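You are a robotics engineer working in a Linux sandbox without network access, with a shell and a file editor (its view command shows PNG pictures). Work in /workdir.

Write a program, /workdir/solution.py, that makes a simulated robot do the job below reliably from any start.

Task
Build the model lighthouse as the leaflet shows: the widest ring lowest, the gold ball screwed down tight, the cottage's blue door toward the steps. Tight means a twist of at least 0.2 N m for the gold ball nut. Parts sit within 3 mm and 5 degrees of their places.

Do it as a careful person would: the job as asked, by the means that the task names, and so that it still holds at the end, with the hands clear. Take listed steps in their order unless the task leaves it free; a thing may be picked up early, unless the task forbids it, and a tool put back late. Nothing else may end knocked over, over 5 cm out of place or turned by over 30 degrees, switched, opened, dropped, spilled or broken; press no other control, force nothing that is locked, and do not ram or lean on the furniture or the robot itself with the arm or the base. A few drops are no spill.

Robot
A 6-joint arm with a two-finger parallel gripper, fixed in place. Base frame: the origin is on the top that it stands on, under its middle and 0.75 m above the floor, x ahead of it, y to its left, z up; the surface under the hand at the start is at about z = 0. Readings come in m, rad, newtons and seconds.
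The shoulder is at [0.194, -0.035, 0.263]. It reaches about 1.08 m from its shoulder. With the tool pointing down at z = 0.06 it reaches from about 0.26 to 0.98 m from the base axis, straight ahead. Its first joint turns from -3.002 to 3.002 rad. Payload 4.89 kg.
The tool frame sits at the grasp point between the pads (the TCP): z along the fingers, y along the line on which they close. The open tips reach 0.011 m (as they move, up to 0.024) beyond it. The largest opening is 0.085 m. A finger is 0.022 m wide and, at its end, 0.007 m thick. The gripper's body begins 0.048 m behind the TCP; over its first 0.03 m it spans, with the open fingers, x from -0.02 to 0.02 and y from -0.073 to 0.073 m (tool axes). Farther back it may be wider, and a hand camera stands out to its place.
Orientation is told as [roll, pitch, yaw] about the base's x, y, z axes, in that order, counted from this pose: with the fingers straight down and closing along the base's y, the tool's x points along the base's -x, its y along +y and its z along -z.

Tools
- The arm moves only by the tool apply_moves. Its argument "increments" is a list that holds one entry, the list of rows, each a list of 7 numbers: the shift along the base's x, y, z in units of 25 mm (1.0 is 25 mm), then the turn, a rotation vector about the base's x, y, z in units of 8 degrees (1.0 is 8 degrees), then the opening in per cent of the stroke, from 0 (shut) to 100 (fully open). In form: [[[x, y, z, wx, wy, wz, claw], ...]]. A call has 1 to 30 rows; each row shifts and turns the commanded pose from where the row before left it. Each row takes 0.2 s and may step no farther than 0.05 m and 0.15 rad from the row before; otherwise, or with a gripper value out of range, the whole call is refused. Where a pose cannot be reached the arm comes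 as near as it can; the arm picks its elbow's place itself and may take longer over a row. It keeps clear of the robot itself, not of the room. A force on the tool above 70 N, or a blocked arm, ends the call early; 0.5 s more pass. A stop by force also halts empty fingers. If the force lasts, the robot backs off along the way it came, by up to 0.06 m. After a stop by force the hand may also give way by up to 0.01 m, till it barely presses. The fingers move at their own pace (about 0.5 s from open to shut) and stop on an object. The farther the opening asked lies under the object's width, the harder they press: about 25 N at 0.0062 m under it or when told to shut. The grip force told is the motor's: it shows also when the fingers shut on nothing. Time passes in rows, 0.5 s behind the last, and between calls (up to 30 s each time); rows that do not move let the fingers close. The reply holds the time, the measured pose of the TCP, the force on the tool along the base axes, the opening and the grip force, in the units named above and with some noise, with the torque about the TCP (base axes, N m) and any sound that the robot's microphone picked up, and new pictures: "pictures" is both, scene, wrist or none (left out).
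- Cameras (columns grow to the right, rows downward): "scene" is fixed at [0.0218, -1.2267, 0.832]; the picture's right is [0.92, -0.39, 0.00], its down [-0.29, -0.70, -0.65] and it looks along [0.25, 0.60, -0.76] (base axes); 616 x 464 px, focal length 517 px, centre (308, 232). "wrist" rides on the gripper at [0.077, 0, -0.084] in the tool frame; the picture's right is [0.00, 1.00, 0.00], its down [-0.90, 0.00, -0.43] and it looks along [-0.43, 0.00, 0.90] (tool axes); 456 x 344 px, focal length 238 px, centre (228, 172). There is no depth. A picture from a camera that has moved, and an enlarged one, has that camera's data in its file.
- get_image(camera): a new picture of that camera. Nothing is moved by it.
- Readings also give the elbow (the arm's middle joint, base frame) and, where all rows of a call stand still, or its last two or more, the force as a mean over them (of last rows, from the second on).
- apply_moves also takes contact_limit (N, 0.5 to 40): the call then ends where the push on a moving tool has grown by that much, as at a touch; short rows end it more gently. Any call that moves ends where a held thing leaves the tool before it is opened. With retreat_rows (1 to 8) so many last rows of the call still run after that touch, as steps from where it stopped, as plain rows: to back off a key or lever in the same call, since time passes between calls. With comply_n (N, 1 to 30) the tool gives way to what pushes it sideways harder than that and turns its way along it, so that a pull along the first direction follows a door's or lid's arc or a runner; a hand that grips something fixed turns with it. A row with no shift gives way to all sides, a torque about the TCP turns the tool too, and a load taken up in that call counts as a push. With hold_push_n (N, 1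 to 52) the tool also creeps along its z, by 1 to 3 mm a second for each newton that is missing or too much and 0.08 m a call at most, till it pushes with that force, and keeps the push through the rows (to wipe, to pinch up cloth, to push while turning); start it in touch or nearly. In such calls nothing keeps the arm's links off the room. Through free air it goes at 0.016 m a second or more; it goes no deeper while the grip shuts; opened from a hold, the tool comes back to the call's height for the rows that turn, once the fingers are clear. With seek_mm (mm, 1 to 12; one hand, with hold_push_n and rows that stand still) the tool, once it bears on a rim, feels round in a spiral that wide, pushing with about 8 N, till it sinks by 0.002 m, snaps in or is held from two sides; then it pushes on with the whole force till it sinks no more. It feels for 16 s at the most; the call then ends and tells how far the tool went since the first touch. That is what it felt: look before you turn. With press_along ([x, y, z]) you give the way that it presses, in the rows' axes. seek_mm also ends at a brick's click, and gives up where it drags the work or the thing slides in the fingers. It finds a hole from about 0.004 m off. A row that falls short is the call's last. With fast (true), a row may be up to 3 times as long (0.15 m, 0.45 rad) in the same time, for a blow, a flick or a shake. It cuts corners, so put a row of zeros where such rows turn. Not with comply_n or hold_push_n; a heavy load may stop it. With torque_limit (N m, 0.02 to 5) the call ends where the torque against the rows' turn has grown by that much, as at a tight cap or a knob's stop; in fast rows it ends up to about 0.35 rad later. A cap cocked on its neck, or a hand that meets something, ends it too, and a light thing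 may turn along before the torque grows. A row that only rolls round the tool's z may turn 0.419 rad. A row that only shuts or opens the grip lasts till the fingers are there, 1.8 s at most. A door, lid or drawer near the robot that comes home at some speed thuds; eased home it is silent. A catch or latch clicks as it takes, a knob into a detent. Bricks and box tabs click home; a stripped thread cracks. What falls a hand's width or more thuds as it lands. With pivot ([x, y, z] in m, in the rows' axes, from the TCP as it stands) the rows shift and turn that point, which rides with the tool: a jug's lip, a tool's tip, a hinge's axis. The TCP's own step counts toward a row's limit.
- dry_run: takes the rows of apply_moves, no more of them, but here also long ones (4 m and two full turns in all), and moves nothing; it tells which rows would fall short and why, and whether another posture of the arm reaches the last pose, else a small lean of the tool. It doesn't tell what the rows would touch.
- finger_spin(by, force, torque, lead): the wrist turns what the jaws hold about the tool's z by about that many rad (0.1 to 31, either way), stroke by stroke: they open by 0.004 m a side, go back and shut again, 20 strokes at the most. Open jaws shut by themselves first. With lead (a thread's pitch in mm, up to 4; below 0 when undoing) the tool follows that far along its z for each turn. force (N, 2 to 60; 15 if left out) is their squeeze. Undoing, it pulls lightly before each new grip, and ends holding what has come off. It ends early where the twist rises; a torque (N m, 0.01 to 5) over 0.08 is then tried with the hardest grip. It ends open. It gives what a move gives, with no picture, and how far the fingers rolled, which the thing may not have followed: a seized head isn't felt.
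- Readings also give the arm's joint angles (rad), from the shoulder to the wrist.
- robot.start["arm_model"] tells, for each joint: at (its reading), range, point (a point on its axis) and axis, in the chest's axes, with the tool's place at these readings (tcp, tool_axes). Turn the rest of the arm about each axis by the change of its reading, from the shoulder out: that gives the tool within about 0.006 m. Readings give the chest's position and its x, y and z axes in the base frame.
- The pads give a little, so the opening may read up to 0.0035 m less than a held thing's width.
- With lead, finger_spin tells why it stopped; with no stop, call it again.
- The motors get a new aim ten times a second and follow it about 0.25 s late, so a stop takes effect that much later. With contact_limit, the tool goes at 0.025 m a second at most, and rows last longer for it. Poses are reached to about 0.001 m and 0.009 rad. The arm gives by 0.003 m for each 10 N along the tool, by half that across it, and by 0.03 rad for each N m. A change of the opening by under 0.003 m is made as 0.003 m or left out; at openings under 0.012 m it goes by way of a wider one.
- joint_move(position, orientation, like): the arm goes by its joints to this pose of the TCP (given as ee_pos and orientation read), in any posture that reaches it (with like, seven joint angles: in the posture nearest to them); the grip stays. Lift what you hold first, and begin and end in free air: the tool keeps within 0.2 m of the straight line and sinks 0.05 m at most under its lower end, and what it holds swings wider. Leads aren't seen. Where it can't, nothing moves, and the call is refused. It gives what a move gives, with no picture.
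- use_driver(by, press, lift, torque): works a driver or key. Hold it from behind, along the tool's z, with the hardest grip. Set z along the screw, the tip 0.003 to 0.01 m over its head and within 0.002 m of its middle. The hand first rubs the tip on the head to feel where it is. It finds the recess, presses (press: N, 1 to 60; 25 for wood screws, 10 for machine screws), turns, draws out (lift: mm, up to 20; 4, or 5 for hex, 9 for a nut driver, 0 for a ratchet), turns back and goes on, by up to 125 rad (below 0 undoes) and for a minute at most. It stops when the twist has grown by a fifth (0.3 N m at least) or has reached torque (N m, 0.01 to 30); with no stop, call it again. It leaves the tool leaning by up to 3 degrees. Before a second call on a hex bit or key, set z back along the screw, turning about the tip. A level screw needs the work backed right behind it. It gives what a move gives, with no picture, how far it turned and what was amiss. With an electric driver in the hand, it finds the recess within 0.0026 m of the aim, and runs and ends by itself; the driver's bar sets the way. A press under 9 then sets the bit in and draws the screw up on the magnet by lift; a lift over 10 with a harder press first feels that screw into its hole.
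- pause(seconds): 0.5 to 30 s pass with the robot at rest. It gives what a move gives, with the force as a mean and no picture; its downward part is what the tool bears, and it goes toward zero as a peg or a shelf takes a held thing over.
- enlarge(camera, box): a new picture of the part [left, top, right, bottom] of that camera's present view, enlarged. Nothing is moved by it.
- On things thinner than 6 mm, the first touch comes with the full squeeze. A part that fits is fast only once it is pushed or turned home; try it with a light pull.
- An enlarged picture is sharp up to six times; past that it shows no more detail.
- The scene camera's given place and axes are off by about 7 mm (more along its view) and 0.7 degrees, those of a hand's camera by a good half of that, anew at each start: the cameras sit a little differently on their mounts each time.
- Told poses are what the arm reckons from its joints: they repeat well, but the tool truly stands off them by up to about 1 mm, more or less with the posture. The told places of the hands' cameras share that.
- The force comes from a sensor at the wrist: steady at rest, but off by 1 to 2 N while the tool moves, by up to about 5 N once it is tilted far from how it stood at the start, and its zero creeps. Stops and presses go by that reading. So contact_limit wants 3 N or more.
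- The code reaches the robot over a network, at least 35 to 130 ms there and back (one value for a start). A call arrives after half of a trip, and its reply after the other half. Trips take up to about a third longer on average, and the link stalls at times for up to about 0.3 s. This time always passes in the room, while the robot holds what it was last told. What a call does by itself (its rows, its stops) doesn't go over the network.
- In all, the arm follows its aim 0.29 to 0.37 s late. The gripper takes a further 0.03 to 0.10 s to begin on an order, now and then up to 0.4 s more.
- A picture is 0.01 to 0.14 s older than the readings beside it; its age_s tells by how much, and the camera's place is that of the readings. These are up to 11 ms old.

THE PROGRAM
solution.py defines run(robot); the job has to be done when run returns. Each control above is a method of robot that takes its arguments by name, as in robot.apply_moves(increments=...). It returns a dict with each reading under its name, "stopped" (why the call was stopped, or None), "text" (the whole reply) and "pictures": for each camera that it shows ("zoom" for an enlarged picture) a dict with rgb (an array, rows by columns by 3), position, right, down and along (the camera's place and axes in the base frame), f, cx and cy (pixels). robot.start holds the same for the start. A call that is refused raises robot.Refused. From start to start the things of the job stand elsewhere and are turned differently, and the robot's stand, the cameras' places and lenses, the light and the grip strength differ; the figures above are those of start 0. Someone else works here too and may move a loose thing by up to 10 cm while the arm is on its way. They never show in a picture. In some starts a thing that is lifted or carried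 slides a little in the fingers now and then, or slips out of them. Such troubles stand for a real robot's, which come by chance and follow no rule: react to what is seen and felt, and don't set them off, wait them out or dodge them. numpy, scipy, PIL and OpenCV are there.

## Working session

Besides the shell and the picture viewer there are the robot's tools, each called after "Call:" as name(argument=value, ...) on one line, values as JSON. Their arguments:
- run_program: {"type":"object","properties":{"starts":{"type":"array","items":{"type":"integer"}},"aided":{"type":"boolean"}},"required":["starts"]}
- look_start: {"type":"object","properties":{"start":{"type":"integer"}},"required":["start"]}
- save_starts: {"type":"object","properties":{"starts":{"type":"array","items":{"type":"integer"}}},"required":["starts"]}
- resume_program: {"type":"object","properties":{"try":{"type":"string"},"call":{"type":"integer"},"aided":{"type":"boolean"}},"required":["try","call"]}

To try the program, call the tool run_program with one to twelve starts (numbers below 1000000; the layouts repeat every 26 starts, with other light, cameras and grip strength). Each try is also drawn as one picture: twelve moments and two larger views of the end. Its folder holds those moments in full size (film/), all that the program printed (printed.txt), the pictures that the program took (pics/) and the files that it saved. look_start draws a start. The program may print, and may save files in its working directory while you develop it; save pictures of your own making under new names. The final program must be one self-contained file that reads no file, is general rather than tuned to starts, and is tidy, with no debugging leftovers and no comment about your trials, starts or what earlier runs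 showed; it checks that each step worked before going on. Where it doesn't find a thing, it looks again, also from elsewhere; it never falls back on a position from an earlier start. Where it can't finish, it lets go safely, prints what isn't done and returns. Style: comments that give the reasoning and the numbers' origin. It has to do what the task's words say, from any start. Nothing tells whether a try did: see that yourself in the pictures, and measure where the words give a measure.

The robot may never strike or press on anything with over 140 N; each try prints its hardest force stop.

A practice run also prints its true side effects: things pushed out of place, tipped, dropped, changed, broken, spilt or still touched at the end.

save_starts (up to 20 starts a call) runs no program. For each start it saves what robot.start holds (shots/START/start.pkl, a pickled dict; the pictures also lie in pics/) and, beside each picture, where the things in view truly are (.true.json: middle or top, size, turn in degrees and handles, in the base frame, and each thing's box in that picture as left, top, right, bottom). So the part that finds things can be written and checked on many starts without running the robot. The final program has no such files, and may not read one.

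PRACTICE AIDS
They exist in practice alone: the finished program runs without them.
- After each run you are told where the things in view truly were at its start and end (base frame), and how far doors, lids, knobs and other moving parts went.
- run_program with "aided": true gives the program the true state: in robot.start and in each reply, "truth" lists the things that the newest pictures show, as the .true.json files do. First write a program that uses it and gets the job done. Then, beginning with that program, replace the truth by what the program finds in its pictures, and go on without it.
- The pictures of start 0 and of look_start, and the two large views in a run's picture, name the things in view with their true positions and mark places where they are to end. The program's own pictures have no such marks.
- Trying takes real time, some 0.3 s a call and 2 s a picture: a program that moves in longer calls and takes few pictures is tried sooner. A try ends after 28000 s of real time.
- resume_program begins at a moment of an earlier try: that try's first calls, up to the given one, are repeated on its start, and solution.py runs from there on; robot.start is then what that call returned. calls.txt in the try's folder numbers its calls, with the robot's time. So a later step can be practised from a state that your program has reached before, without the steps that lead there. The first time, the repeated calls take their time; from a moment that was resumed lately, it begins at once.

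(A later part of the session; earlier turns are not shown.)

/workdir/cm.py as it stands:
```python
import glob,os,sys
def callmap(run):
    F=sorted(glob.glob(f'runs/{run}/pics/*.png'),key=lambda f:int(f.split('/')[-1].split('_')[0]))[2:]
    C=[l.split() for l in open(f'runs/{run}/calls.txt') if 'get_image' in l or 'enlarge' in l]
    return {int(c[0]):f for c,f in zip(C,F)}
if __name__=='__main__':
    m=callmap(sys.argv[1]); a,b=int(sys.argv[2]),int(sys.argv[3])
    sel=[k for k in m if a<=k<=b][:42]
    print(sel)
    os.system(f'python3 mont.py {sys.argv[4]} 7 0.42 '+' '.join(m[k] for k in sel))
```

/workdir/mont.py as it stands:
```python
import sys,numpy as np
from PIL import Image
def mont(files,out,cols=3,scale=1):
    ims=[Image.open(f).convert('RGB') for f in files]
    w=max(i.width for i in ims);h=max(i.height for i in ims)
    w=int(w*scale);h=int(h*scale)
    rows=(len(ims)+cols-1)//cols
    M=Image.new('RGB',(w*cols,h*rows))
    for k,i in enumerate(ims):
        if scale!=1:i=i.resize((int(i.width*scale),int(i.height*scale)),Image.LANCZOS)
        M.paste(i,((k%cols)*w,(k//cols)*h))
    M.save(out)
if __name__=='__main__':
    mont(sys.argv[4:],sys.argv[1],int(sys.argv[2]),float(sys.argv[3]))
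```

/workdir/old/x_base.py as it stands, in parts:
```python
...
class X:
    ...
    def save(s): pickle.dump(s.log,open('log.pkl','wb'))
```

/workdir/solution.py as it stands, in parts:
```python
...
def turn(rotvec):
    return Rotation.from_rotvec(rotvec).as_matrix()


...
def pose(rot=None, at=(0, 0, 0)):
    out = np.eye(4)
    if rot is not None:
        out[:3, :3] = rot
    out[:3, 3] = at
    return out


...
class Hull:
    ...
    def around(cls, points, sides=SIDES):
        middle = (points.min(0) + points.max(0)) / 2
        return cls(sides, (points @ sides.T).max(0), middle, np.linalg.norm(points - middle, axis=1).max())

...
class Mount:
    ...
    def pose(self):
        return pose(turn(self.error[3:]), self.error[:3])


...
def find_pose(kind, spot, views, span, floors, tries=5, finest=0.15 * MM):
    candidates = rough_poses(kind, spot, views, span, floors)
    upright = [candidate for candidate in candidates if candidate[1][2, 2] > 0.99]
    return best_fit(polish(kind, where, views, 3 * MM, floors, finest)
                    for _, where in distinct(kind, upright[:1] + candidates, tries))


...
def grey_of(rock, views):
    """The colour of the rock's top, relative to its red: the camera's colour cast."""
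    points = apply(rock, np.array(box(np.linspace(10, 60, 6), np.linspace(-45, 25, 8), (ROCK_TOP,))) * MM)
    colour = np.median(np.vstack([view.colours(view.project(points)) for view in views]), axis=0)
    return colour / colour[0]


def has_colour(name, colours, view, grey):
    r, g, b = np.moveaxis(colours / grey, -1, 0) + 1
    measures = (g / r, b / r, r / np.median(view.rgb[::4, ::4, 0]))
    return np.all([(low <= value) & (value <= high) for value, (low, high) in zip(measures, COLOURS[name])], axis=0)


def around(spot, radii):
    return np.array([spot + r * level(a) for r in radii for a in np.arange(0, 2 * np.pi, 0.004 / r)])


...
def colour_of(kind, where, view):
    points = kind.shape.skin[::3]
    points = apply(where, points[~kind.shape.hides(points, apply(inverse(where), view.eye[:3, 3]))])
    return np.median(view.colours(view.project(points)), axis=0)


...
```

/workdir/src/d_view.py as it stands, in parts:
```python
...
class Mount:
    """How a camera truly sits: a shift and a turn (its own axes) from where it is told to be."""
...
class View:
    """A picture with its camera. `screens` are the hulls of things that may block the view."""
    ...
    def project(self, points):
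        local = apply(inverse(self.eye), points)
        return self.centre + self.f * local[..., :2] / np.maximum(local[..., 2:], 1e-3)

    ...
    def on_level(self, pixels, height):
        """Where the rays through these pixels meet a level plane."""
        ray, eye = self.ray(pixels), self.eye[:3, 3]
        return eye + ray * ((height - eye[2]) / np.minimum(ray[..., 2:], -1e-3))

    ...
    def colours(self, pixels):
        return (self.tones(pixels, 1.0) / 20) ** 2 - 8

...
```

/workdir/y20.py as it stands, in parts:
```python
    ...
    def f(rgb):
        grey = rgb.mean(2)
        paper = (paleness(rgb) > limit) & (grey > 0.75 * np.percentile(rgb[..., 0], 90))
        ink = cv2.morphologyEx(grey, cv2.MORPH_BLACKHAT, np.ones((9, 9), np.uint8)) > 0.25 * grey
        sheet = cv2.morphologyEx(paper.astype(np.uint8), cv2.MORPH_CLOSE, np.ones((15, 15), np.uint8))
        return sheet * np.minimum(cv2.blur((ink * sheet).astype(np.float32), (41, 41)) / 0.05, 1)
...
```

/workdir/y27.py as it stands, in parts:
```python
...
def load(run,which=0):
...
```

```bash
cd /workdir && cat src/h_search.py src/h_sweep.py src/h_tell.py
```

```text
# ----------------------------------------------------------------------------
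# Finding a part's pose from its rough place
# ----------------------------------------------------------------------------

class EdgeMap:
    """How plain an edge is, by place and direction, at a grain of `cell` metres near the point."""

    DIRECTIONS = 8

    def __init__(self, view, point, cell):
        self.view = view
        shrink = min(1.0, 1 / (cell * view.scale(point)))
        size = np.maximum(np.round(view.size * shrink).astype(int), 8)
        self.shrink = size / view.size
        small = cv2.GaussianBlur(cv2.resize(view.tone, tuple(size), interpolation=cv2.INTER_AREA), (0, 0), 0.6)
        gx, gy = cv2.Sobel(small, -1, 1, 0, scale=1 / 8), cv2.Sobel(small, -1, 0, 1, scale=1 / 8)
        xx, xy, yy = (gx * gx).sum(2), (gx * gy).sum(2), (gy * gy).sum(2)
        planes = []
        for a in np.arange(self.DIRECTIONS) * np.pi / self.DIRECTIONS:
            c, s = np.cos(a), np.sin(a)
            across = np.sqrt(np.abs(c * c * xx + 2 * c * s * xy + s * s * yy))
            along = np.sqrt(np.abs(s * s * xx - 2 * c * s * xy + c * c * yy))
            strength = np.clip((across - 1.7 * along - 1.5) / 8, 0, 1).astype(np.float32)
            planes.append(np.pad(cv2.GaussianBlur(strength, (0, 0), 0.8), 1))
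        self.planes = np.array(planes)

    def scores(self, shape, where, offsets, most=90):
        """The sum of the edge strength under the shape's edges for each offset, and their count."""
        view = self.view
        local, tangent = shape.edges(apply(inverse(where), view.eye[:3, 3]), most)
        points = apply(where, local)
        seen = view.frames(view.project(points)) & ~view.blocked(points)
        points, tangent = points[seen], tangent[seen] @ where[:3, :3].T
        pixels, middle = view.project(points), apply(where, shape.middle)
        along = view.project(points + MM * tangent) - pixels
        plane = np.round(np.arctan2(along[:, 0], -along[:, 1]) / np.pi * self.DIRECTIONS).astype(int)
        moved = pixels[:, None] + (view.project(middle + offsets) - view.project(middle))
        cells = np.clip((moved + 0.5) * self.shrink + 1, 0, np.array(self.planes.shape[:0:-1]) - 1).astype(int)
        return self.planes[plane[:, None] % self.DIRECTIONS, cells[..., 1], cells[..., 0]].sum(0), len(points)


def slide(shape, where, maps, span, step, lifts):
    """The best (score, pose) among level shifts of up to `span`, at each of these heights."""
    steps = np.arange(-round(span / step), round(span / step) + 1) * step
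    offsets = np.array(box(steps, steps, lifts))
    sums, counts = zip(*[edges.scores(shape, where, offsets) for edges in maps])
    scores = sum(sums) / max(sum(counts), 30)
    return scores.max(), shifted(where, offsets[scores.argmax()])


TIPS = [turn(tilt * level(a)) for tilt, count in ((11 * DEG, 6), (21 * DEG, 10), (30 * DEG, 14))
        for a in np.arange(count) * 2 * np.pi / count]


def rough_poses(kind, spot, views, span, floors):
    """Likely (score, pose) of the part near the spot, the best first.

    It lies on one of its sides, on one of the floors; over a board's edge it tips by up to 30 degrees."""
    maps = [EdgeMap(view, spot, 1.5 * MM) for view in views]
    level_ones = []
    for rest in kind.rests:
        spins = 1 if kind.round and abs(rest[2]) > 0.99 else 24 if kind.round else 36
        for a in np.arange(spins) * 2 * np.pi / spins:
            where = kind.resting(turn(a * UP) @ swing(rest, -UP), spot)
            level_ones.append(slide(kind.shape, where, maps, span, 1.5 * MM, floors))
    level_ones.sort(key=lambda found: -found[0])
    out = list(level_ones)
    # Tipped, a part matches its level picture poorly, so the upright pose is always tried.
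    upright = [found for found in level_ones if found[1][2, 2] > 0.99]
    for _, where in distinct(kind, level_ones[:1] + upright, 2):
        for tip in TIPS:
            tipped = kind.resting(tip @ where[:3, :3], apply(where, kind.shape.middle), min(floors))
            out.append(slide(kind.shape, tipped, maps, 9 * MM, 1.5 * MM, (0, 3 * MM)))
    return sorted(out, key=lambda found: -found[0])


def look_alike(kind, a, b, apart):
    """Whether two poses of a part are near enough for a fit to go from one to the other."""
    middle = kind.shape.middle
    axes = (2,) if kind.round else (0, 2)
    # Turned end for end, the cottage, its roof, the lens and the glass have the same edges.
    same = [(a[:3, k] @ b[:3, k]) for k in axes]
    same = [abs(c) if k == 0 or kind in (LENS, GLASS, COTTAGE) else c for c, k in zip(same, axes)]
    return np.linalg.norm(apply(a, middle) - apply(b, middle)) < 3 * MM and min(same) > np.cos(apart)


def distinct(kind, candidates, count, apart=9 * DEG):
    out = []
    for candidate in candidates:
        if len(out) < count and not any(look_alike(kind, candidate[1], other[1], apart) for other in out):
            out.append(candidate)
    return out


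def levelled(kind, where, floors):
    """The nearest pose in which the part lies flat on one of its sides, or None if it is tipped."""
    down = -where[2, :3]
    if kind.round:
        rests = kind.rests @ turn(heading(down) * UP).T
    else:
        rests = np.vstack([kind.rests @ alike[:3, :3].T for alike in kind.alike])
    rest = rests[np.argmax(rests @ down)]
    if angle(rest, down) > (20 if kind is NUT and rest[2] < -0.99 else 6) * DEG:
        return None
    rot = swing(where[:3, :3] @ rest, -UP) @ where[:3, :3]
    middle = apply(where, kind.shape.middle)
    return min((kind.resting(rot, middle, floor) for floor in floors),
               key=lambda flat: abs(apply(flat, kind.shape.middle)[2] - middle[2]))


def polish(kind, where, views, reach, floors, finest=0.15 * MM):
    """Fit freely; then take the level pose instead if it explains the pictures about as well."""
    found = fit(kind.shape, where, views, reach, finest=finest)
    flat = levelled(kind, found.pose, floors)
    if flat is not None:
        flat = fit(kind.shape, flat, views, max(1.5 * MM, 3 * finest), FLAT, finest)
        flat.score += 0.04
        found = best_fit([found, flat])
    lowest = apply(found.pose, kind.shape.outer)[:, 2].min()
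    if not min(floors) - 3 * MM < lowest < max(floors) + 4 * MM:
        found.score *= 0.6
    return found


def find_pose(kind, spot, views, span, floors, tries=5, finest=0.15 * MM):
    candidates = rough_poses(kind, spot, views, span, floors)
    upright = [candidate for candidate in candidates if candidate[1][2, 2] > 0.99]
    return best_fit(polish(kind, where, views, 3 * MM, floors, finest)
                    for _, where in distinct(kind, upright[:1] + candidates, tries))


AXES = [np.sin(tilt) * level(a) + np.cos(tilt) * UP for tilt in np.arange(13) * 15 * DEG
        for a in np.linspace(0, 2 * np.pi, max(1, round(24 * np.sin(tilt))), endpoint=False)]


def find_collar(where, views, floors):
    """The nut's attitude shows only by its small collar, so every axis is tried at a fine grain.

    Its round outline fits any attitude fairly well. So the length of edge that a pose explains
    is counted, not its share, less the 0.3 of it that a pose explains by chance."""
    middle, cell = middle_of(NUT, where), 0.7 * MM
    maps = [EdgeMap(view, middle, cell) for view in views]
    offsets = cell * np.array(box(range(-6, 7), range(-6, 7), (0,)))
    candidates = []
    for rot in (swing(UP, axis) for axis in AXES):
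        start = pose(rot, middle - rot @ NUT.shape.middle)
        # At this grain the views do not agree on the place, so each is matched by itself.
        matches = [edges.scores(NUT.shape, start, offsets, most=None) for edges in maps]
        candidates.append((sum(sums.max() - 0.3 * count for sums, count in matches),
                           shifted(start, np.mean([offsets[sums.argmax()] for sums, _ in matches], axis=0))))
    chosen = distinct(NUT, candidates[:1] + sorted(candidates, key=lambda found: -found[0]), 12, 20 * DEG)
    return max((polish(NUT, start, views, 3 * MM, floors) for _, start in [(0, where)] + chosen),
               key=lambda one: one.count * (one.score - 0.3))


def squared_up(kind, where):
    """A round part's pose with its y axis level, so that one of its grips closes level."""
    if not kind.round:
        return where
    z = where[:3, 2]
    y = unit(np.cross(UP, z if abs(z[2]) < 0.9995 else where[:3, 3] - SHOULDER))
    y = unit(y - (y @ z) * z)
    return pose(np.c_[np.cross(y, z), y, z], where[:3, 3])


# ----------------------------------------------------------------------------
# Finding the large things (rock, boards, leaflet) anywhere on the table
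# ----------------------------------------------------------------------------

def white_of(views):
    """The camera's colour cast, relative to red. The tenth of a room with most blue in it is paper and wall."""
    rgb = np.vstack([view.rgb.reshape(-1, 3) for view in views])
    colour = np.median(rgb[rgb[:, 2] >= np.percentile(rgb[:, 2], 90)], axis=0)
    return colour / colour[0]


def paleness(rgb):
    """Blue over red, without the cast: about 0.25 on the table, 0.55 on a board, and 0.85 or more on grey."""
    return np.minimum(rgb[..., 2] / np.maximum(rgb[..., 0], 40), 0.85)


def wood_paleness(rgb):
    pale = paleness(rgb)
    return np.where((pale < 0.75) & (rgb[..., 1] > 0.58 * rgb[..., 0]), pale, np.nan)


def printed_paper(rgb):
    """1 where a bright pale sheet bears print. The wall has no print, and the floor is darker."""
    grey = rgb.mean(2)
    paper = (paleness(rgb) > 0.75) & (grey > 0.75 * np.percentile(rgb[..., 0], 90))
    ink = cv2.morphologyEx(grey, cv2.MORPH_BLACKHAT, np.ones((9, 9), np.uint8)) > 0.25 * grey
    sheet = cv2.morphologyEx(paper.astype(np.uint8), cv2.MORPH_CLOSE, np.ones((15, 15), np.uint8))
    return sheet * np.minimum(cv2.blur((ink * sheet).astype(np.float32), (41, 41)) / 0.05, 1)


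def rim_pairs(corners, width):
    """Pairs of points, one just inside and one just outside, round an anticlockwise outline (mm)."""
    pairs = []
    for a, b in loop(np.array(corners) * MM):
        out = unit(np.cross(b - a, UP))
        pairs += [(point - width * out, point + width * out) for point in line_points(a, b, 0.025)]
    return np.array(pairs)


def leaflet_pairs():
    """Along its foot and up both sides, and from its face to the table in front."""
    rise = np.array([191, 0, 266]) / 266
    face = [(z * rise + y * EY, -18 * EX + y * EY) for y in np.linspace(-190, 190, 12) for z in (20, 80)]
    sides = [(z * rise + s * 190 * EY, z * rise + s * 232 * EY) for s in (-1, 1) for z in range(20, 180, 20)]
    return np.array(face + sides) * MM


class Landmark:
    """A large thing, known by how much more of some `measure` it shows than what lies round it."""

    def __init__(self, kind, pairs, measure, contrast, least_edges):
        self.kind, self.pairs, self.measure = kind, pairs, measure
        self.contrast, self.least_edges = contrast, least_edges

    def find(self, views, centre, count, plainly=False):
        """The poses of up to `count` of it.

        With a third of its outline hidden, a true one still shows over 0.62 of the full contrast.
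        A chance match seldom shows 0.72, and has fewer edges."""
        rough = list(itertools.islice(self.sweep(views, centre), 3))
        if plainly and all(share < 0.72 for share, _ in rough):
            return []
        fits = [(share, self.refit(where, views)) for share, where in rough if share > 0.62]
        fits.sort(key=lambda pair: pair[0] + pair[1].score, reverse=True)
        return [one.pose for _, one in fits if one.score > self.least_edges][:count]

    def sweep(self, views, centre, half=0.65, cell=6 * MM):
        """Try its outline at every place and turn. Yields the best poses, each well apart from the others."""
        margin = int(np.linalg.norm(self.pairs[..., :2], axis=-1).max() / cell) + 2
        count = 2 * int(half / cell) + 1
        steps = (np.arange(count + 2 * margin) - margin - count // 2) * cell
        grid = np.stack(np.broadcast_arrays(centre[0] + steps[:, None], centre[1] + steps, 0), -1)
        white = white_of(views)
        images = [self.measure(view.rgb / white).astype(np.float32) / self.contrast for view in views]

        @functools.lru_cache(None)
        def layer(height):
            total, number = 0, 0
            for view, image in zip(views, images):
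                pixels = view.project(grid + height * UP).astype(np.float32)
                value = cv2.remap(image, pixels, None, cv2.INTER_LINEAR)
                seen = view.shows(pixels) & ~np.isnan(value)
                total, number = total + np.where(seen, value, 0), number + seen
            return (np.where(number > 0, total, np.nan) / np.maximum(number, 1)).astype(np.float32)

        def under(point):
            i, j = np.round(point[:2] / cell).astype(int) + margin
            return layer(round(point[2], 2))[i:i + count, j:j + count]

        turns = np.arange(0, 360 // len(self.kind.alike), 4) * DEG
        scores = np.array([sum(np.nan_to_num(np.clip(under(inner) - under(outer), -1, 1))
                               for inner, outer in self.pairs @ turn(a * UP).T) for a in turns]) / len(self.pairs)
        while scores.max() > 0.2:
            k, i, j = np.unravel_index(scores.argmax(), scores.shape)
            yield float(scores.max()), pose(turn(turns[k] * UP), grid[i + margin, j + margin])
            apart = np.abs(wrap((turns - turns[k]) * len(self.kind.alike))) > 45 * DEG
            scores[~apart, max(i - 10, 0):i + 11, max(j - 10, 0):j + 11] = 0

    def refit(self, where, views):
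        """Fit its edges, starting from a few poses round this rough one."""
        middle = apply(where, self.kind.shape.middle)
        starts = [turned_about(where, middle, a * DEG * UP) for a in (0, -4, 4, -9, 9)]
        starts += [shifted(where, 0.018 * side * where[:3, 1]) for side in (-1, 1)]
        return best_fit(fit(self.kind.shape, start, views, 9 * MM, ON_TABLE, 1.5 * MM) for start in starts)


ROCK_SIGN = Landmark(ROCK, rim_pairs(ROCK_BODY.corners[ROCK_BODY.corners[:, 2] == 0] / MM + 10 * UP, 12 * MM),
                     paleness, 0.4, 0.3)
BOARD_SIGN = Landmark(BOARD, rim_pairs([(-130, -90, 8), (130, -90, 8), (130, 90, 8), (-130, 90, 8)], 10 * MM),
                      wood_paleness, 0.14, 0.0)
LEAFLET_SIGN = Landmark(LEAFLET, leaflet_pairs(), printed_paper, 0.8, 0.3)


# ----------------------------------------------------------------------------
# Noticing the small parts, and telling which is which
# ----------------------------------------------------------------------------

# The ranges of green over red, blue over red, and red against the wood round it. They are taken
# with the rock as neutral grey, and leave room for glare and shade.
COLOURS = {"white": ((0.83, 1.2), (0.68, 1.4), (0.55, 9)), "red": ((0, 0.52), (0, 0.5), (0.35, 9)),
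           "brick": ((0.45, 0.67), (0, 0.48), (0.4, 9)), "dark": ((0.8, 1.4), (0.6, 1.9), (0, 0.5)),
           "yellow": ((0.72, 0.9), (0, 0.3), (0.4, 9)), "gold": ((0.58, 0.745), (0, 0.3), (0.35, 9)),
           "glass": ((0.78, 1.1), (0.5, 1.1), (0.4, 1.1)), "wood": ((0.6, 0.88), (0, 0.68), (0.55, 9))}


def grey_of(rock, views):
    """The colour of the rock's top, relative to its red: the camera's colour cast."""
    points = apply(rock, np.array(box(np.linspace(10, 60, 6), np.linspace(-45, 25, 8), (ROCK_TOP,))) * MM)
    colour = np.median(np.vstack([view.colours(view.project(points)) for view in views]), axis=0)
    return colour / colour[0]


def has_colour(name, colours, view, grey):
    r, g, b = np.moveaxis(colours / grey, -1, 0) + 1
    measures = (g / r, b / r, r / np.median(view.rgb[::4, ::4, 0]))
    return np.all([(low <= value) & (value <= high) for value, (low, high) in zip(measures, COLOURS[name])], axis=0)


def around(spot, radii):
    return np.array([spot + r * level(a) for r in radii for a in np.arange(0, 2 * np.pi, 0.004 / r)])


def busy_map(view, grid, cell, grey):
    """For each point of a level grid: the plain edges there as a tensor (xx, xy, yy), and whether
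    it is white or red, which is all that shows in the middle of a large ring."""
    pixels = view.project(grid)
    top = view.tones(pixels, max(0.6 * cell * view.scale(grid.mean((0, 1))), 0.5))
    gx, gy = cv2.Sobel(top, -1, 1, 0, scale=1 / 8), cv2.Sobel(top, -1, 0, 1, scale=1 / 8)
    tensor = np.stack([(gx * gx).sum(2), (gx * gy).sum(2), (gy * gy).sum(2)], -1)
    power = tensor[..., 0] + tensor[..., 2] + 1e-6
    tensor *= (np.clip((np.sqrt(power) - 5) / 6, 0, 1) / power)[..., None]
    plain = [has_colour(name, view.colours(pixels), view, grey) for name in ("white", "red")]
    return np.dstack([tensor, plain[0] | plain[1]]) * view.shows(pixels)[..., None]


def unexplained_spots(view, world, grey):
    """Yields places where edges run in more than one direction and no known thing accounts for them.

    The world is asked anew each time, so a part that has been told is not reported twice."""
    cell, count, eye = 1.5 * MM, 480, view.eye[:3, 3]
    steps = (np.arange(count) - count // 2) * cell
    grid = (view.on_level(view.centre * [1, 0.65], BOARD_TOP + MM)
            + np.stack(np.broadcast_arrays(steps[:, None], steps, 0), -1))
    busy = busy_map(view, grid, cell, grey)
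    coarse = grid[1::3, 1::3].reshape(-1, 3)

    def fine(mask):
        return np.kron(mask.reshape(count // 3, -1), np.ones((3, 3), bool))

    def hidden(points, hulls):
        return np.any([hull.grown(5 * MM).cuts(points, eye) for hull in hulls], axis=0)

    # Passed over: what is far off or seen at a slant, the boards' rims, and the rock but for its flat top.
    rock = [hull.at(world.rock) for hull in ROCK_HULLS]
    on_rock = hidden(coarse, rock[:1])
    busy[..., 3] *= ~fine(on_rock)
    half_way_down = view.on_level(view.project(coarse), ROCK_TOP * MM) - ROCK_TOP / 2 * MM * UP
    ignored = on_rock & (rock[0].distance(half_way_down) > (1 - ROCK_TOP / 2) * MM)
    ignored |= hidden(coarse, rock[1:]) | (world.beyond_border(coarse) > 0.13) | (unit(eye - coarse)[:, 2] < 0.6)
    for where in world.boards:
        ignored |= np.abs(beyond_board(where, coarse)) < 5 * MM
    while True:
        free = ~fine(ignored | hidden(coarse, world.hulls(without=[BOARD, ROCK])))
        xx, xy, yy, plain = np.moveaxis(cv2.GaussianBlur(busy * free[..., None], (0, 0), 0.013 / cell), -1, 0)
        # Parts come to 0.12 or more; shadows, glare and wood figure seldom to 0.08.
        notable = free * ((xx + yy) / 2 - np.hypot((xx - yy) / 2, xy) + 0.15 * plain)
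        if notable.max() < 0.085:
            return
        peak = grid.reshape(-1, 3)[notable.argmax()]
        ignored |= np.linalg.norm(coarse - peak, axis=1) < 0.022
        spot, ring = view.on_level(view.project(peak), 0.02), around(peak, [0.045])
        ring = ring[~hidden(ring, world.hulls(without=[BOARD])) & view.shows(view.project(ring))]
        on_table = len(ring) < 20 or has_colour("wood", view.colours(view.project(ring)), view, grey).mean() > 0.35
        if on_table and view.shows(view.project(around(spot, [0.033]))).mean() > 0.85:
            yield spot


def covered(view, spots):
    """At which of these spots the search for unexplained ones would have noticed a part."""
    rim = np.array([0.042 * level(a) for a in np.arange(8) * np.pi / 4])
    return (view.shows(view.project(spots[:, None] + rim)).all(1) & ~view.blocked(spots)
            & (unit(view.eye[:3, 3] - spots)[:, 2] > 0.68))


def colour_of(kind, where, view):
    points = kind.shape.skin[::3]
    points = apply(where, points[~kind.shape.hides(points, apply(inverse(where), view.eye[:3, 3]))])
    return np.median(view.colours(view.project(points)), axis=0)


def identify(kinds, spot, view, floors, grey):
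    """Yields each (kind, fit) whose shape and colour can explain an enlarged picture of the spot."""
    near = view.colours(view.project(around(spot, np.arange(4, 30, 4) * MM)))
    for kind in kinds:
        if has_colour(kind.colour, near, view, grey).mean() > 0.04:
            tries = {LENS: 8, GLASS: 8, NUT: 5}.get(kind, 3)    # their faint edges rank the rough poses poorly
            one = find_pose(kind, spot, [view], 21 * MM, floors, tries, finest=0.3 * MM)
            if one.seen > 0.5 and has_colour(kind.colour, colour_of(kind, one.pose, view), view, grey):
                yield kind, one
```

```bash
cd /workdir && ls *.py | tr '\n' ' '; echo; cat final.py | head -40; python3 cm.py 049_start1078 28 95 m1078a.png
```

```text
ba.py ba2.py ba3.py ba4.py ba5.py ba6.py ba7.py ba8.py ba9.py bench1.py bench2.py bl.py bs.py bs2.py cm.py e1.py e2.py e3.py e4.py ed1.py ed2.py ed3.py ed4.py ed5.py ed6.py ed7.py ed8.py ed9.py exp_head.py final.py final_v1.py final_v2.py final_v3.py final_v4.py final_v5.py final_v6.py final_v7.py keep_tmp.py load.py lv.py m1.py m2.py m3.py m4.py m5.py m6.py m7.py m8.py meas.py mkbench.py mont.py p1.py p2.py pv.py slim.py solution.py spin_exp.py sub.py t1.py t10.py t2.py t3.py t4.py t5.py t6.py t7.py t8.py t9.py tab.py u1.py u10.py u11.py u12.py u13.py u14.py u15.py u16.py u2.py u3.py u4.py u5.py u6.py u7.py u8.py u9.py ut.py w1.py w2.py w3.py w4.py w5.py w6.py w7.py w8.py w9.py w9b.py x1.py x10.py x11.py x2.py x3.py x4.py x5.py x6.py x7.py x8.py x9.py y1.py y10.py y11.py y12.py y13.py y14.py y15.py y16.py y17.py y18.py y19.py y2.py y20.py y21.py y22.py y23.py y24.py y25.py y26.py y27.py y28.py y3.py y4.py y5.py y6.py y7.py y8.py y9.py 
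import glob,re,ast,collections
text=''.join(open(f).read() for f in sorted(glob.glob('src/[a-w]_*.py')))
lines=[l for l in text.split('\n') if not re.match(r'\s*(note\(|self\.where_to =)',l)]
text='\n'.join(lines).rstrip('\n')+'\n'
assert not re.search(r'\b(note|mm|describe)\(|where_to|robot\.n\b',text)
tree=ast.parse(text)
open('solution.py','w').write(text)
words=collections.Counter(re.findall(r'\w+',re.sub(r'#.*','',text)))
for n in ast.walk(tree):
    if isinstance(n,(ast.FunctionDef,ast.ClassDef)) and words[n.name]<2 and not n.name.startswith('__'): print('unused def',n.name)
    if isinstance(n,ast.FunctionDef):
        st={x.id for x in ast.walk(n) if isinstance(x,ast.Name) and isinstance(x.ctx,ast.Store)}|{a.arg for a in n.args.args}
        ld={x.id for x in ast.walk(n) if isinstance(x,ast.Name) and isinstance(x.ctx,ast.Load)}
        if st-ld-{'_','self'}: print('unused in',n.name,st-ld-{'_','self'})
st={x.attr for x in ast.walk(tree) if isinstance(x,ast.Attribute) and isinstance(x.ctx,ast.Store)}
ld={x.attr for x in ast.walk(tree) if isinstance(x,ast.Attribute) and isinstance(x.ctx,ast.Load)}
print('unused attrs',st-ld)
names={x.id for x in ast.walk(tree) if isinstance(x,ast.Name) and isinstance(x.ctx,ast.Load)}|ld
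print('unused globals',[x.id for n in tree.body if isinstance(n,ast.Assign) for t in n.targets for x in ast.walk(t) if isinstance(x,ast.Name) and x.id not in names],
      [n.name for n in ast.walk(tree) if isinstance(n,(ast.FunctionDef,ast.ClassDef)) and n.name not in names and not n.name.startswith('__')])
print(len(lines),'lines; long:',[(i+1,len(l)) for i,l in enumerate(lines) if len(l)>120])
[29, 30, 31, 32, 33, 34, 35, 37, 38, 39, 40, 41, 42, 43, 44, 45, 47, 48, 50, 51, 53, 55, 57, 58, 59, 60, 61, 62, 63, 65, 67, 68, 69, 71, 72, 73, 75, 76, 77, 79, 80, 81]
```

View /workdir/m1078a.png

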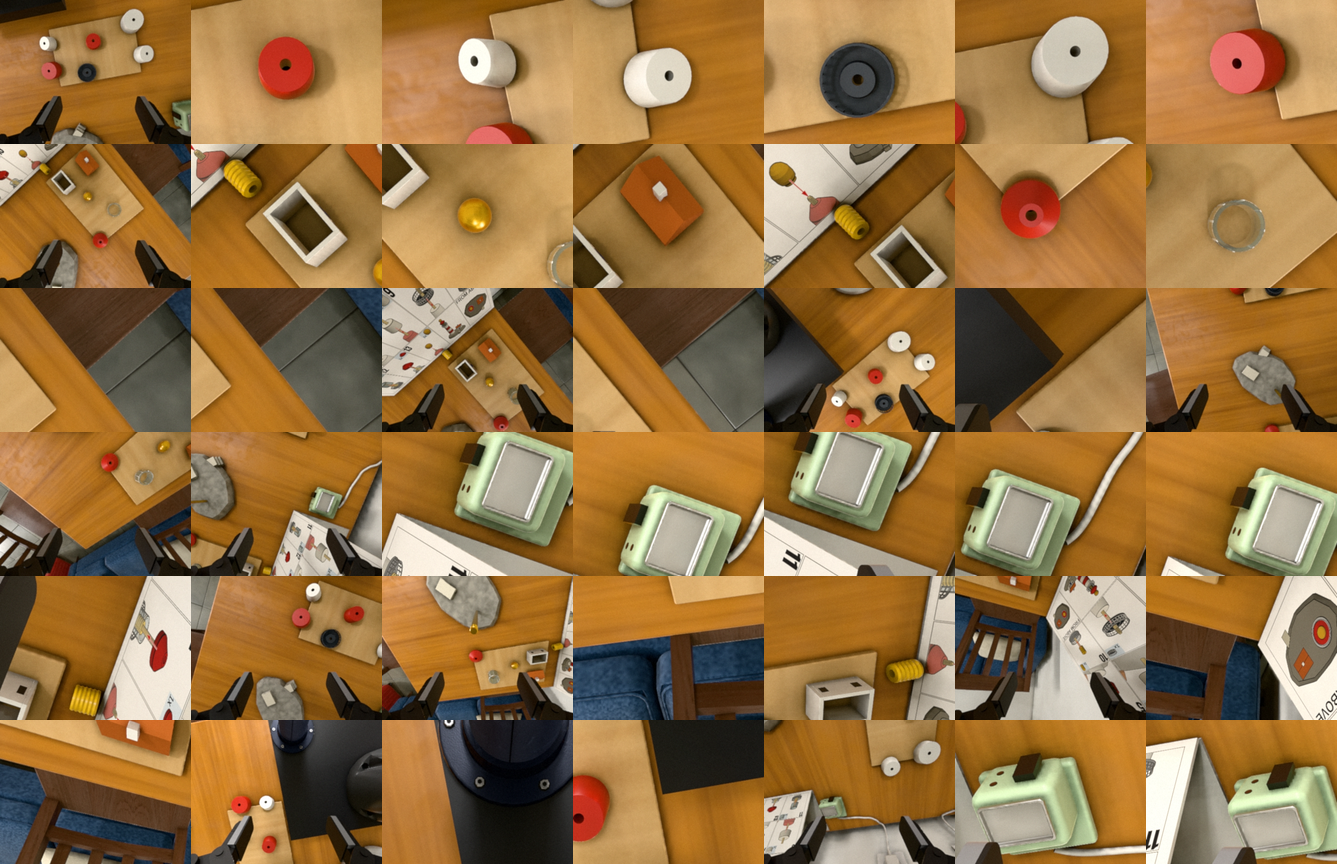

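```bash
cd /workdir && cat load.py | head -30; sed -n 1,45p src/d_view.py; grep -n "sure" src/c_models.py | head -20; cat > z1.py <<'E'
import json,numpy as np
from PIL import Image
import solution as S
from cm import callmap
def V(f):
    j=json.load(open(f.replace('.png','.json'))); j['rgb']=np.array(Image.open(f).convert('RGB'))
    return S.View(j,S.Mount())
m=callmap('049_start1078')
v=V(m[39]); 
r=V(m[12]); c=r.rgb[150:200,200:260].reshape(-1,3); grey=np.median(c,0); grey=grey/grey[0]; print('grey',grey)
spot=v.on_level(v.centre,0.02)
near=v.colours(v.project(S.around(spot,np.arange(4,30,4)*S.MM)))
for kind in (S.NUT,S.LENS):
    one=S.find_pose(kind,spot,[v],21*S.MM,(0.008,),5,finest=.3*S.MM)
    col=S.colour_of(kind,one.pose,v)/grey
    print(kind,S.has_colour(kind.colour,near,v,grey).mean(),one.score,one.seen,col,col/col[0],kind.sure)
E
python3 z1.py
```

```text
import glob,pickle,time,sys,json
for _f in sorted(glob.glob('/workdir/src/[a-w]_*.py')): exec(compile(open(_f).read(),_f,'exec'))
from lv import tile


# ----------------------------------------------------------------------------
# Pictures, and fitting a shape's edges to them
# ----------------------------------------------------------------------------

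class Mount:
    """How a camera truly sits: a shift and a turn (its own axes) from where it is told to be."""

    def __init__(self):
        self.error = np.zeros(6)

    def pose(self):
        return pose(turn(self.error[3:]), self.error[:3])


class View:
    """A picture with its camera. `screens` are the hulls of things that may block the view."""

    def __init__(self, picture, mount, screens=()):
        self.mount, self.screens = mount, list(screens)
        self.rgb = np.asarray(picture["rgb"], np.float32)
        # Edges are sought on a square-root scale, on which dark ones count as much as bright ones.
        self.tone = 20 * np.sqrt(self.rgb + 8)
        self.f = picture["f"]
        self.centre = np.array([picture["cx"], picture["cy"]]) - 0.5    # pixel k spans k to k + 1
        self.size = np.array(self.rgb.shape[1::-1])
        left, _, right = np.linalg.svd(np.c_[picture["right"], picture["down"], picture["along"]])
        self.told = pose(left @ right, picture["position"])
        self._blurred, self._open = {}, None

    @property
    def eye(self):
        return self.told @ self.mount.pose()

    def project(self, points):
        local = apply(inverse(self.eye), points)
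        return self.centre + self.f * local[..., :2] / np.maximum(local[..., 2:], 1e-3)

    def frames(self, pixels, margin=0):
        return ((pixels >= margin) & (pixels <= self.size - 1 - margin)).all(-1)

    def ray(self, pixels):
        flat = (np.asarray(pixels, float) - self.centre) / self.f
        return np.concatenate([flat, np.ones_like(flat[..., :1])], -1) @ self.eye[:3, :3].T
4:# The hand and the kit. Sizes are in mm, measured from close pictures; a part's
121:    sure: the share of its edges that a true match shows at the least; less on dark, clear or shiny things.
124:    def __init__(self, name, shape, colour, seat=(0, 0, 0), grips=(), alike=None, rests=(-UP,), sure=0.58,
126:        self.name, self.shape, self.colour, self.sure = name, shape, colour, sure
195:                    HALF_ROUND, [-UP, EX, (0, 0.77, 0.63)], sure=0.5)
199:               "dark", (0, 0, DECK), side_grips(57, (2, 15), aslant=2), rests=[-UP, EX, UP], sure=0.38)
202:            either_way_up(24), [-UP, EX], sure=0.5)
204:             "glass", (0, 0, DECK + 5), side_grips(37.8, (2, 31)), either_way_up(32), [-UP, EX], sure=0.42)
214:           sure=0.45, square=True)
grey [1.         0.76687115 0.5092025 ]
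gold ball nut 0.0 0.17644882740891632 0.905982905982906 [209.72159 215.4905  201.7016 ] [1.         1.0275074  0.96175885] 0.45
lens 0.0 0.3010683618311656 0.7753623188405797 [205.35846 210.5337  204.51422] [1.         1.0252011  0.99588895] 0.5
```

```bash
cd /workdir && cat > z1.py <<'E'
import json,numpy as np
from PIL import Image
import solution as S
from cm import callmap
np.set_printoptions(precision=3,suppress=True)
def V(f):
    j=json.load(open(f.replace('.png','.json'))); j['rgb']=np.array(Image.open(f).convert('RGB'))
    return S.View(j,S.Mount())
m=callmap('049_start1078')
rock=S.pose(S.turn(134*S.DEG*S.UP),np.array([.113,-.686,0]))
grey=S.grey_of(rock,[V(m[k]) for k in (12,15,18)]); print('grey',grey)
for call in (39,623,630):
  v=V(m[call]); 
  spot=v.on_level(v.size/2,0.02)
  near=v.colours(v.project(S.around(spot,np.arange(4,30,4)*S.MM)))
  for kind in (S.NUT,S.LENS):
    one=S.find_pose(kind,spot,[v],21*S.MM,(0.008,),5,finest=.3*S.MM)
    col=S.colour_of(kind,one.pose,v)/grey+1
    print(call,spot,kind,round(S.has_colour(kind.colour,near,v,grey).mean(),2),round(one.score,2),round(one.seen,2),col,col/col[0],kind.sure)
E
python3 z1.py
```

```text
grey [1.    0.954 0.853]
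39 [ 0.202 -0.892  0.02 ] gold ball nut 0.09 0.59 1.0 [183.211 134.082  15.87 ] [1.    0.732 0.087] 0.45
39 [ 0.202 -0.892  0.02 ] lens 0.13 0.37 0.91 [174.504 122.944  21.507] [1.    0.705 0.123] 0.5
623 [ 0.224 -0.898  0.02 ] gold ball nut 0.13 0.94 0.91 [177.391 125.981  16.664] [1.    0.71  0.094] 0.45
623 [ 0.224 -0.898  0.02 ] lens 0.15 0.35 0.92 [150.695 117.025  27.892] [1.    0.777 0.185] 0.5
630 [ 0.207 -0.898  0.02 ] gold ball nut 0.09 1.03 0.85 [155.736 109.398   8.408] [1.    0.702 0.054] 0.45
630 [ 0.207 -0.898  0.02 ] lens 0.13 0.37 0.8 [162.02  123.194  11.473] [1.    0.76  0.071] 0.5
```

```bash
cd /workdir && ls src *.sh 2>/dev/null; cat *.sh 2>/dev/null | head -20; cat src/[x-z]_*.py | head -70
```

```text
mk.sh

src:
a_geom.py
b_shape.py
c_models.py
d_view.py
e_arm.py
f_world.py
g_plan.py
h_search.py
h_sweep.py
h_tell.py
i_eyes.py
j_scout.py
k_job.py
x_note.py
y_dev.py
y_hook.py
z_aid.py
z_exp.py
z_t.py
#!/bin/bash
cd /workdir; cat src/[a-w]_*.py $(for f in "$@"; do echo src/$f.py; done) > solution.py; python3 -c "import solution" && wc -l solution.py


def note(*words):
    with open("notes.txt", "a") as f:
        print(*[round(w, 2) if isinstance(w, float) else w for w in words], file=f)


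def mm(v):
    return np.round(np.asarray(v) * 1e3, 1).tolist()


def describe(plan):
    g = plan[0]
    return "lean %d tip %s flaw %.2f cost %.2f open %.0f" % (round(np.arctan2(-g.tool[2, 0], -g.tool[2, 2]) / DEG), mm(apply(g.tool, [0, 0, fingertip(g.width)])), g.flaw, plan[1].cost, (plan[1].opening - g.width) / MM)


# ---- development hooks (not part of the final program) ----
import pickle, traceback, sys
NAMES={'widest white tower ring':RINGS[0],'wide red tower ring':RINGS[1],'middle white tower ring':RINGS[2],'narrow red tower ring':RINGS[3],'narrowest white tower ring':RINGS[4],'gallery':GALLERY,'yellow lens':LENS,'lantern glass':GLASS,'round red roof':ROUND_ROOF,'white cottage':COTTAGE,'cottage roof':COTTAGE_ROOF,'gold ball nut':NUT}
LOG=[]; CALLS=[]; TRUTH={}; JOB=[]
class Spy:
    def __init__(s,robot):
        s.r=robot; s.start=robot.start; s.Refused=robot.Refused; s.n=0; s.see(robot.start)
    def see(s,r):
        for t in r.get('truth') or []:
            o=TRUTH.get(t['name']); k=NAMES.get(t['name'])
            if o and np.linalg.norm(np.subtract(o['centre'],t['centre']))>0.003 and not(k and JOB and (k in JOB[0].world.built or (JOB[0].world.held and JOB[0].world.held[0] is k))):
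                note('   #%d TRUTH moved'%s.n,t['name'],o['centre'],'->',t['centre'],'yaw',o.get('yaw'),t.get('yaw'),'tilt',t.get('tilt'))
            TRUTH[t['name']]=t
    def __getattr__(s,name):
        def call(**kw):
            r=getattr(s.r,name)(**kw); s.see(r); s.n+=1
            CALLS.append((s.n,name,kw,{k:v for k,v in r.items() if k not in('pictures','truth')}))
            if r.get('stopped') and not any(w in r['stopped'] for w in('as much as was asked','sank','twist')): note('   #%d'%s.n,r['stopped'])
            if 'heard' in r['text']: note('   #%d'%s.n,[l for l in r['text'].split('\n') if 'heard' in l])
            for cam,p in (r.get('pictures') or {}).items():
                J=JOB[0]; W=J.world; f=sys._getframe(1); st=[]
                while f and len(st)<5: st.append(f.f_code.co_name); f=f.f_back
                import cv2
                LOG.append(dict(n=s.n,cam=kw.get('camera'),zoom=cam=='zoom',stack=st,pic={**p,'rgb':cv2.imencode('.jpg',np.asarray(p['rgb']),[cv2.IMWRITE_JPEG_QUALITY,98,cv2.IMWRITE_JPEG_SAMPLING_FACTOR,cv2.IMWRITE_JPEG_SAMPLING_FACTOR_444])[1]},tool=J.arm.tool.copy(),opening=J.arm.opening,mount=J.eyes.mount.error.copy(),truth=r.get('truth'),
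                    rock=W.rock,loose={k.name:v.copy() for k,v in W.loose.items()},built=[k.name for k in W.built],held=W.held and (W.held[0].name,W.held[1].copy()),boards=list(W.boards),leaflet=W.leaflet,kind=CUR[0]))
            return r
        return call
CUR=[None]
_insp=Scout.inspect
def insp(self,kind):
    out=_insp(self,kind); t=[TRUTH.get(n) for n,k in NAMES.items() if k is kind][0]
    if t: note('   vs truth',mm(middle_of(kind,self.world.loose[kind])-t['centre']),'tilt',t['tilt'])
    return out
Scout.inspect=insp
_add=Job.add
def add(self,kind):
    CUR[0]=kind.name; note('==',kind,'call',self.robot.n,'t',self.arm.reply['time']); return _add(self,kind)
Job.add=add
_run=run
def run(robot):
    spy=Spy(robot); init=Job.__init__
    def init2(self,r): JOB[:]=[self]; init(self,r)
    Job.__init__=init2
    try: _run(spy)
    except Exception: print(traceback.format_exc())
    finally:
        Job.__init__=init
        pickle.dump(dict(log=LOG,calls=CALLS,start=robot.start),open('log.pkl','wb')); print('END call',spy.n,'t',JOB[0].arm.reply['time'])

import os
_START=int(os.getcwd().split('start')[-1]) if 'start' in os.getcwd() else -1
if _START in (184,186,190,193):
    _sight=Scout.sight; _rng=np.random.default_rng(_START)
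    def sight2(self,kind,rot):
```

```bash
cd /workdir && ./mk.sh x_note y_dev
```

```text
2527 solution.py
```

Call:
run_program(starts=[1078])

```text
start 1078: the program ran to its end; ended at 1235 s after 531 calls; force stops 0; side effects: none; picture: runs/050_start1078/film.png
truly, at the start (base frame, m): grey model rock middle [0.094, -0.641, 0.112], turned 134.0 degrees; widest white tower ring middle [0.32, -0.258, 0.021], turned -91.0 degrees; wide red tower ring middle [0.058, -0.352, 0.018], turned -21.0 degrees; middle white tower ring middle [0.341, -0.356, 0.019], turned -140.0 degrees; narrow red tower ring middle [0.2, -0.292, 0.021], turned 3.0 degrees; narrowest white tower ring middle [0.066, -0.273, 0.02], turned -7.0 degrees; gallery middle [0.164, -0.379, 0.016], turned 145.0 degrees; yellow lens middle [0.358, -0.846, 0.009], turned 94.0 degrees; lantern glass middle [0.131, -0.923, 0.024], turned -6.0 degrees; round red roof middle [0.082, -0.83, 0.019], turned -19.0 degrees; white cottage middle [0.285, -0.863, 0.023], turned 0.0 degrees; cottage roof middle [0.285, -0.952, 0.025], turned 0.0 degrees; gold ball nut middle [0.211, -0.89, 0.02], turned -73.0 degrees; lighthouse parts board middle [0.2, -0.91, 0.004], turned -90.0 degrees
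truly, at the end (base frame, m): grey model rock middle [0.095, -0.646, 0.112], turned 132.0 degrees; widest white tower ring middle [0.113, -0.69, 0.037], turned -19.0 degrees; wide red tower ring middle [0.112, -0.69, 0.063], turned 67.0 degrees; middle white tower ring middle [0.113, -0.69, 0.089], turned -174.0 degrees; narrow red tower ring middle [0.113, -0.69, 0.115], turned 10.0 degrees; narrowest white tower ring middle [0.113, -0.69, 0.141], turned 100.0 degrees; gallery middle [0.113, -0.69, 0.162], turned 144.0 degrees; lantern glass middle [0.113, -0.691, 0.175], turned 15.0 degrees; round red roof middle [0.113, -0.69, 0.201], turned -77.0 degrees; white cottage middle [0.049, -0.621, 0.039], turned 132.0 degrees; cottage roof middle [0.05, -0.621, 0.065], turned -48.0 degrees; gold ball nut middle [0.113, -0.69, 0.223], turned -88.0 degrees; lighthouse ring board middle [0.202, -0.319, 0.004], turned -90.0 degrees
truly, parts that move: mosquito heater switch turns from -7 (shut) to 7 (open) degrees: -7 at the start, -7 to -7 on the way, -7 at the end; desk fan speed dial turns from 0 (shut) to 120 (open) degrees: 0 at the start, 0 to 0 on the way, 0 at the end
The lighthouse is built, and its gold ball tightened to 0.35 N m.
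END call 531 t 1235.0
```

```bash
cd /workdir && python3 final.py >/dev/null; cmp solution.py final_v7.py && echo restored; grep -nE "gold|lens|spot \[(19|20|21|22)[0-9]\.[0-9], -(88|89|90)" runs/050_start1078/notes.txt | cut -c1-170 | head -40
```

```text
restored
10:  spot [208.5, -891.6] [('gold ball nut', 0.6, True)]
13:  spot [347.5, -852.6] [('cottage roof', 0.38, False), ('lens', 0.76, True)]
15:  spot [85.5, -1049.4] [('cottage', 0.43, False), ('widest white ring', 0.69, False), ('middle white ring', 0.41, False), ('lantern glass', 0.32, False), ('gold ball n
134:== lens call 321 t 682.4
135:inspect lens 0.7 [358.6, -846.2, 10.9] tilt 90.0 [-0.1, -0.6, 0.5]
136:restage [304.1, -481.6, 0.0] lens 0.9 0.0 lean -50 tip [-4.0, 0.0, 12.6] flaw 0.44 cost 1.26 open 12
143:inspect lens 0.84 [304.2, -482.0, 13.3] tilt 0.0 [0.2, -0.5, 0.4]
144:plan lens 0.9 0.0 lean 0 tip [0.0, 0.0, 10.0] flaw 0.30 cost 0.00 open 12
158:  spot [179.3, -943.7] [('gold ball nut', 0.96, True)]
195:== gold ball nut call 464 t 949.3
197:inspect gold ball nut 0.75 [186.2, -947.8, 17.9] tilt 0.0 [0.1, 0.4, -2.1]
198:restage [257.3, -481.1, 0.0] gold ball nut 0.9 0.0 lean 15 tip [0.2, 0.0, 6.4] flaw 0.13 cost 0.27 open 12
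207:inspect gold ball nut 0.64 [257.0, -479.4, 11.6] tilt 0.0 [0.8, -0.1, -1.0]
208:plan gold ball nut 0.9 0.0 lean 0 tip [0.0, 0.0, 5.0] flaw 0.00 cost 0.00 open 12
```

```bash
cd /workdir && sed -n '15p;134,165p' runs/050_start1078/notes.txt | cut -c1-220; python3 - <<'E'
import json,numpy as np
from cm import callmap
from PIL import Image,ImageDraw
ims=[]
for run in ('050_start1078','049_start1078'):
    m=callmap(run)
    for k in sorted(m):
        j=json.load(open(m[k].replace('.png','.json')))
        p=np.array([.2,-.915,.02])-j['position']; z=p@j['along']
        if z<=0 or k<28: continue
        u=j['f']*(p@j['right'])/z+j['cx']; v=j['f']*(p@j['down'])/z+j['cy']
        if 10<u<446 and 10<v<334:
            r=.09*j['f']/z
            im=Image.open(m[k]).convert('RGB').crop((int(u-r),int(v-r),int(u+r),int(v+r))).resize((125,125)); ImageDraw.Draw(im).text((2,2),f'{run[:3]} {k}',fill=(0,255,255)); ims.append(im)
W=12;H=-(-len(ims)//W)
o=Image.new('RGB',(W*125,H*125))
for i,im in enumerate(ims): o.paste(im,(i%W*125,i//W*125))
o.save('mnut.png'); print(o.size)
E
```

```text
  spot [85.5, -1049.4] [('cottage', 0.43, False), ('widest white ring', 0.69, False), ('middle white ring', 0.41, False), ('lantern glass', 0.32, False), ('gold ball nut', 0.52, False)]
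== lens call 321 t 682.4
inspect lens 0.7 [358.6, -846.2, 10.9] tilt 90.0 [-0.1, -0.6, 0.5]
restage [304.1, -481.6, 0.0] lens 0.9 0.0 lean -50 tip [-4.0, 0.0, 12.6] flaw 0.44 cost 1.26 open 12
  before 0.76 0.97 [-1.2, -0.4, -0.5] 0.1
  shut 18.3 20.4 33.2 [-0.3, 0.4, 4.4] [0.0, -0.3, 0.8]
  first 0.55 [1.1, 0.2, -1.0] [-0.  -0.6 -0. ]
  hold 0.47 0.47 [-0.0, -0.1, 0.0] across 0.1 turned 0.02 opening 18.3
  hold 0.51 0.51 [0.0, -0.1, 0.0] across 0.1 turned 0.02 opening 18.3
  set down [-0.1, -0.6, 0.4] [-0.1, -1.0, 1.0]
inspect lens 0.84 [304.2, -482.0, 13.3] tilt 0.0 [0.2, -0.5, 0.4]
plan lens 0.9 0.0 lean 0 tip [0.0, 0.0, 10.0] flaw 0.30 cost 0.00 open 12
  before 0.94 0.97 [-0.2, 0.7, 0.6] 0.05
  shut 18.8 20.4 30.9 [0.5, -0.4, 0.5] [0.1, 0.0, 0.0]
  first 0.79 [-0.3, 0.3, 0.4] [-0. -0. -0.]
  hold 0.69 0.69 [-0.2, -0.1, -0.2] across 0.3 turned 0.08 opening 18.8
  sight 0.68 1.0 [0.4, 1.0, -0.1] 0.0 [0.2, -0.1, 0.8]
  hold 0.72 0.72 [0.0, -0.1, 0.0] across 0.1 turned 0.02 opening 18.8
  hold 0.63 0.69 [-0.3, -0.3, 0.2] across 0.4 turned 0.71 opening 18.8
  down True left 47.0 [0.2, 0.5] [0.1, -0.3, 0.7] 18.8
  hold 0.73 0.73 [0.0, -0.1, 0.0] across 0.1 turned 0.04 opening 18.8
   seek it sank and bears again, or is held from two sides; the commanded pose is now the measured one [0.1, -0.4, 1.2]
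  down True left 1.1 [0.4, 2.0] [0.3, -0.2, 1.1] 18.8
  seated 0.65 0.92 [0.4, -0.2, 1.0] 0.43 0.44
== lantern glass call 375 t 787.3
  spot [179.3, -943.7] [('gold ball nut', 0.96, True)]
inspect lantern glass 0.56 [131.7, -922.7, 24.4] tilt 0.0 [-0.2, -0.5, -0.7]
plan lantern glass 0.9 0.0 lean 15 tip [0.2, 0.0, 15.4] flaw 0.13 cost 0.09 open 12
  before 0.57 1.0 [0.5, 0.6, 1.2] 0.08
  shut 37.2 37.8 37.0 [0.9, -0.2, 0.5] [0.1, -0.1, -0.0]
  first 0.56 [0.0, 0.0, -0.0] [ 0. -0. -0.]
  hold 0.5 0.5 [-0.1, -0.0, -0.0] across 0.1 turned 0.02 opening 37.2
  sight 0.65 1.0 [-0.3, -1.4, -0.2] 0.0 [0.2, -0.4, -0.1]
(1500, 1000)
```

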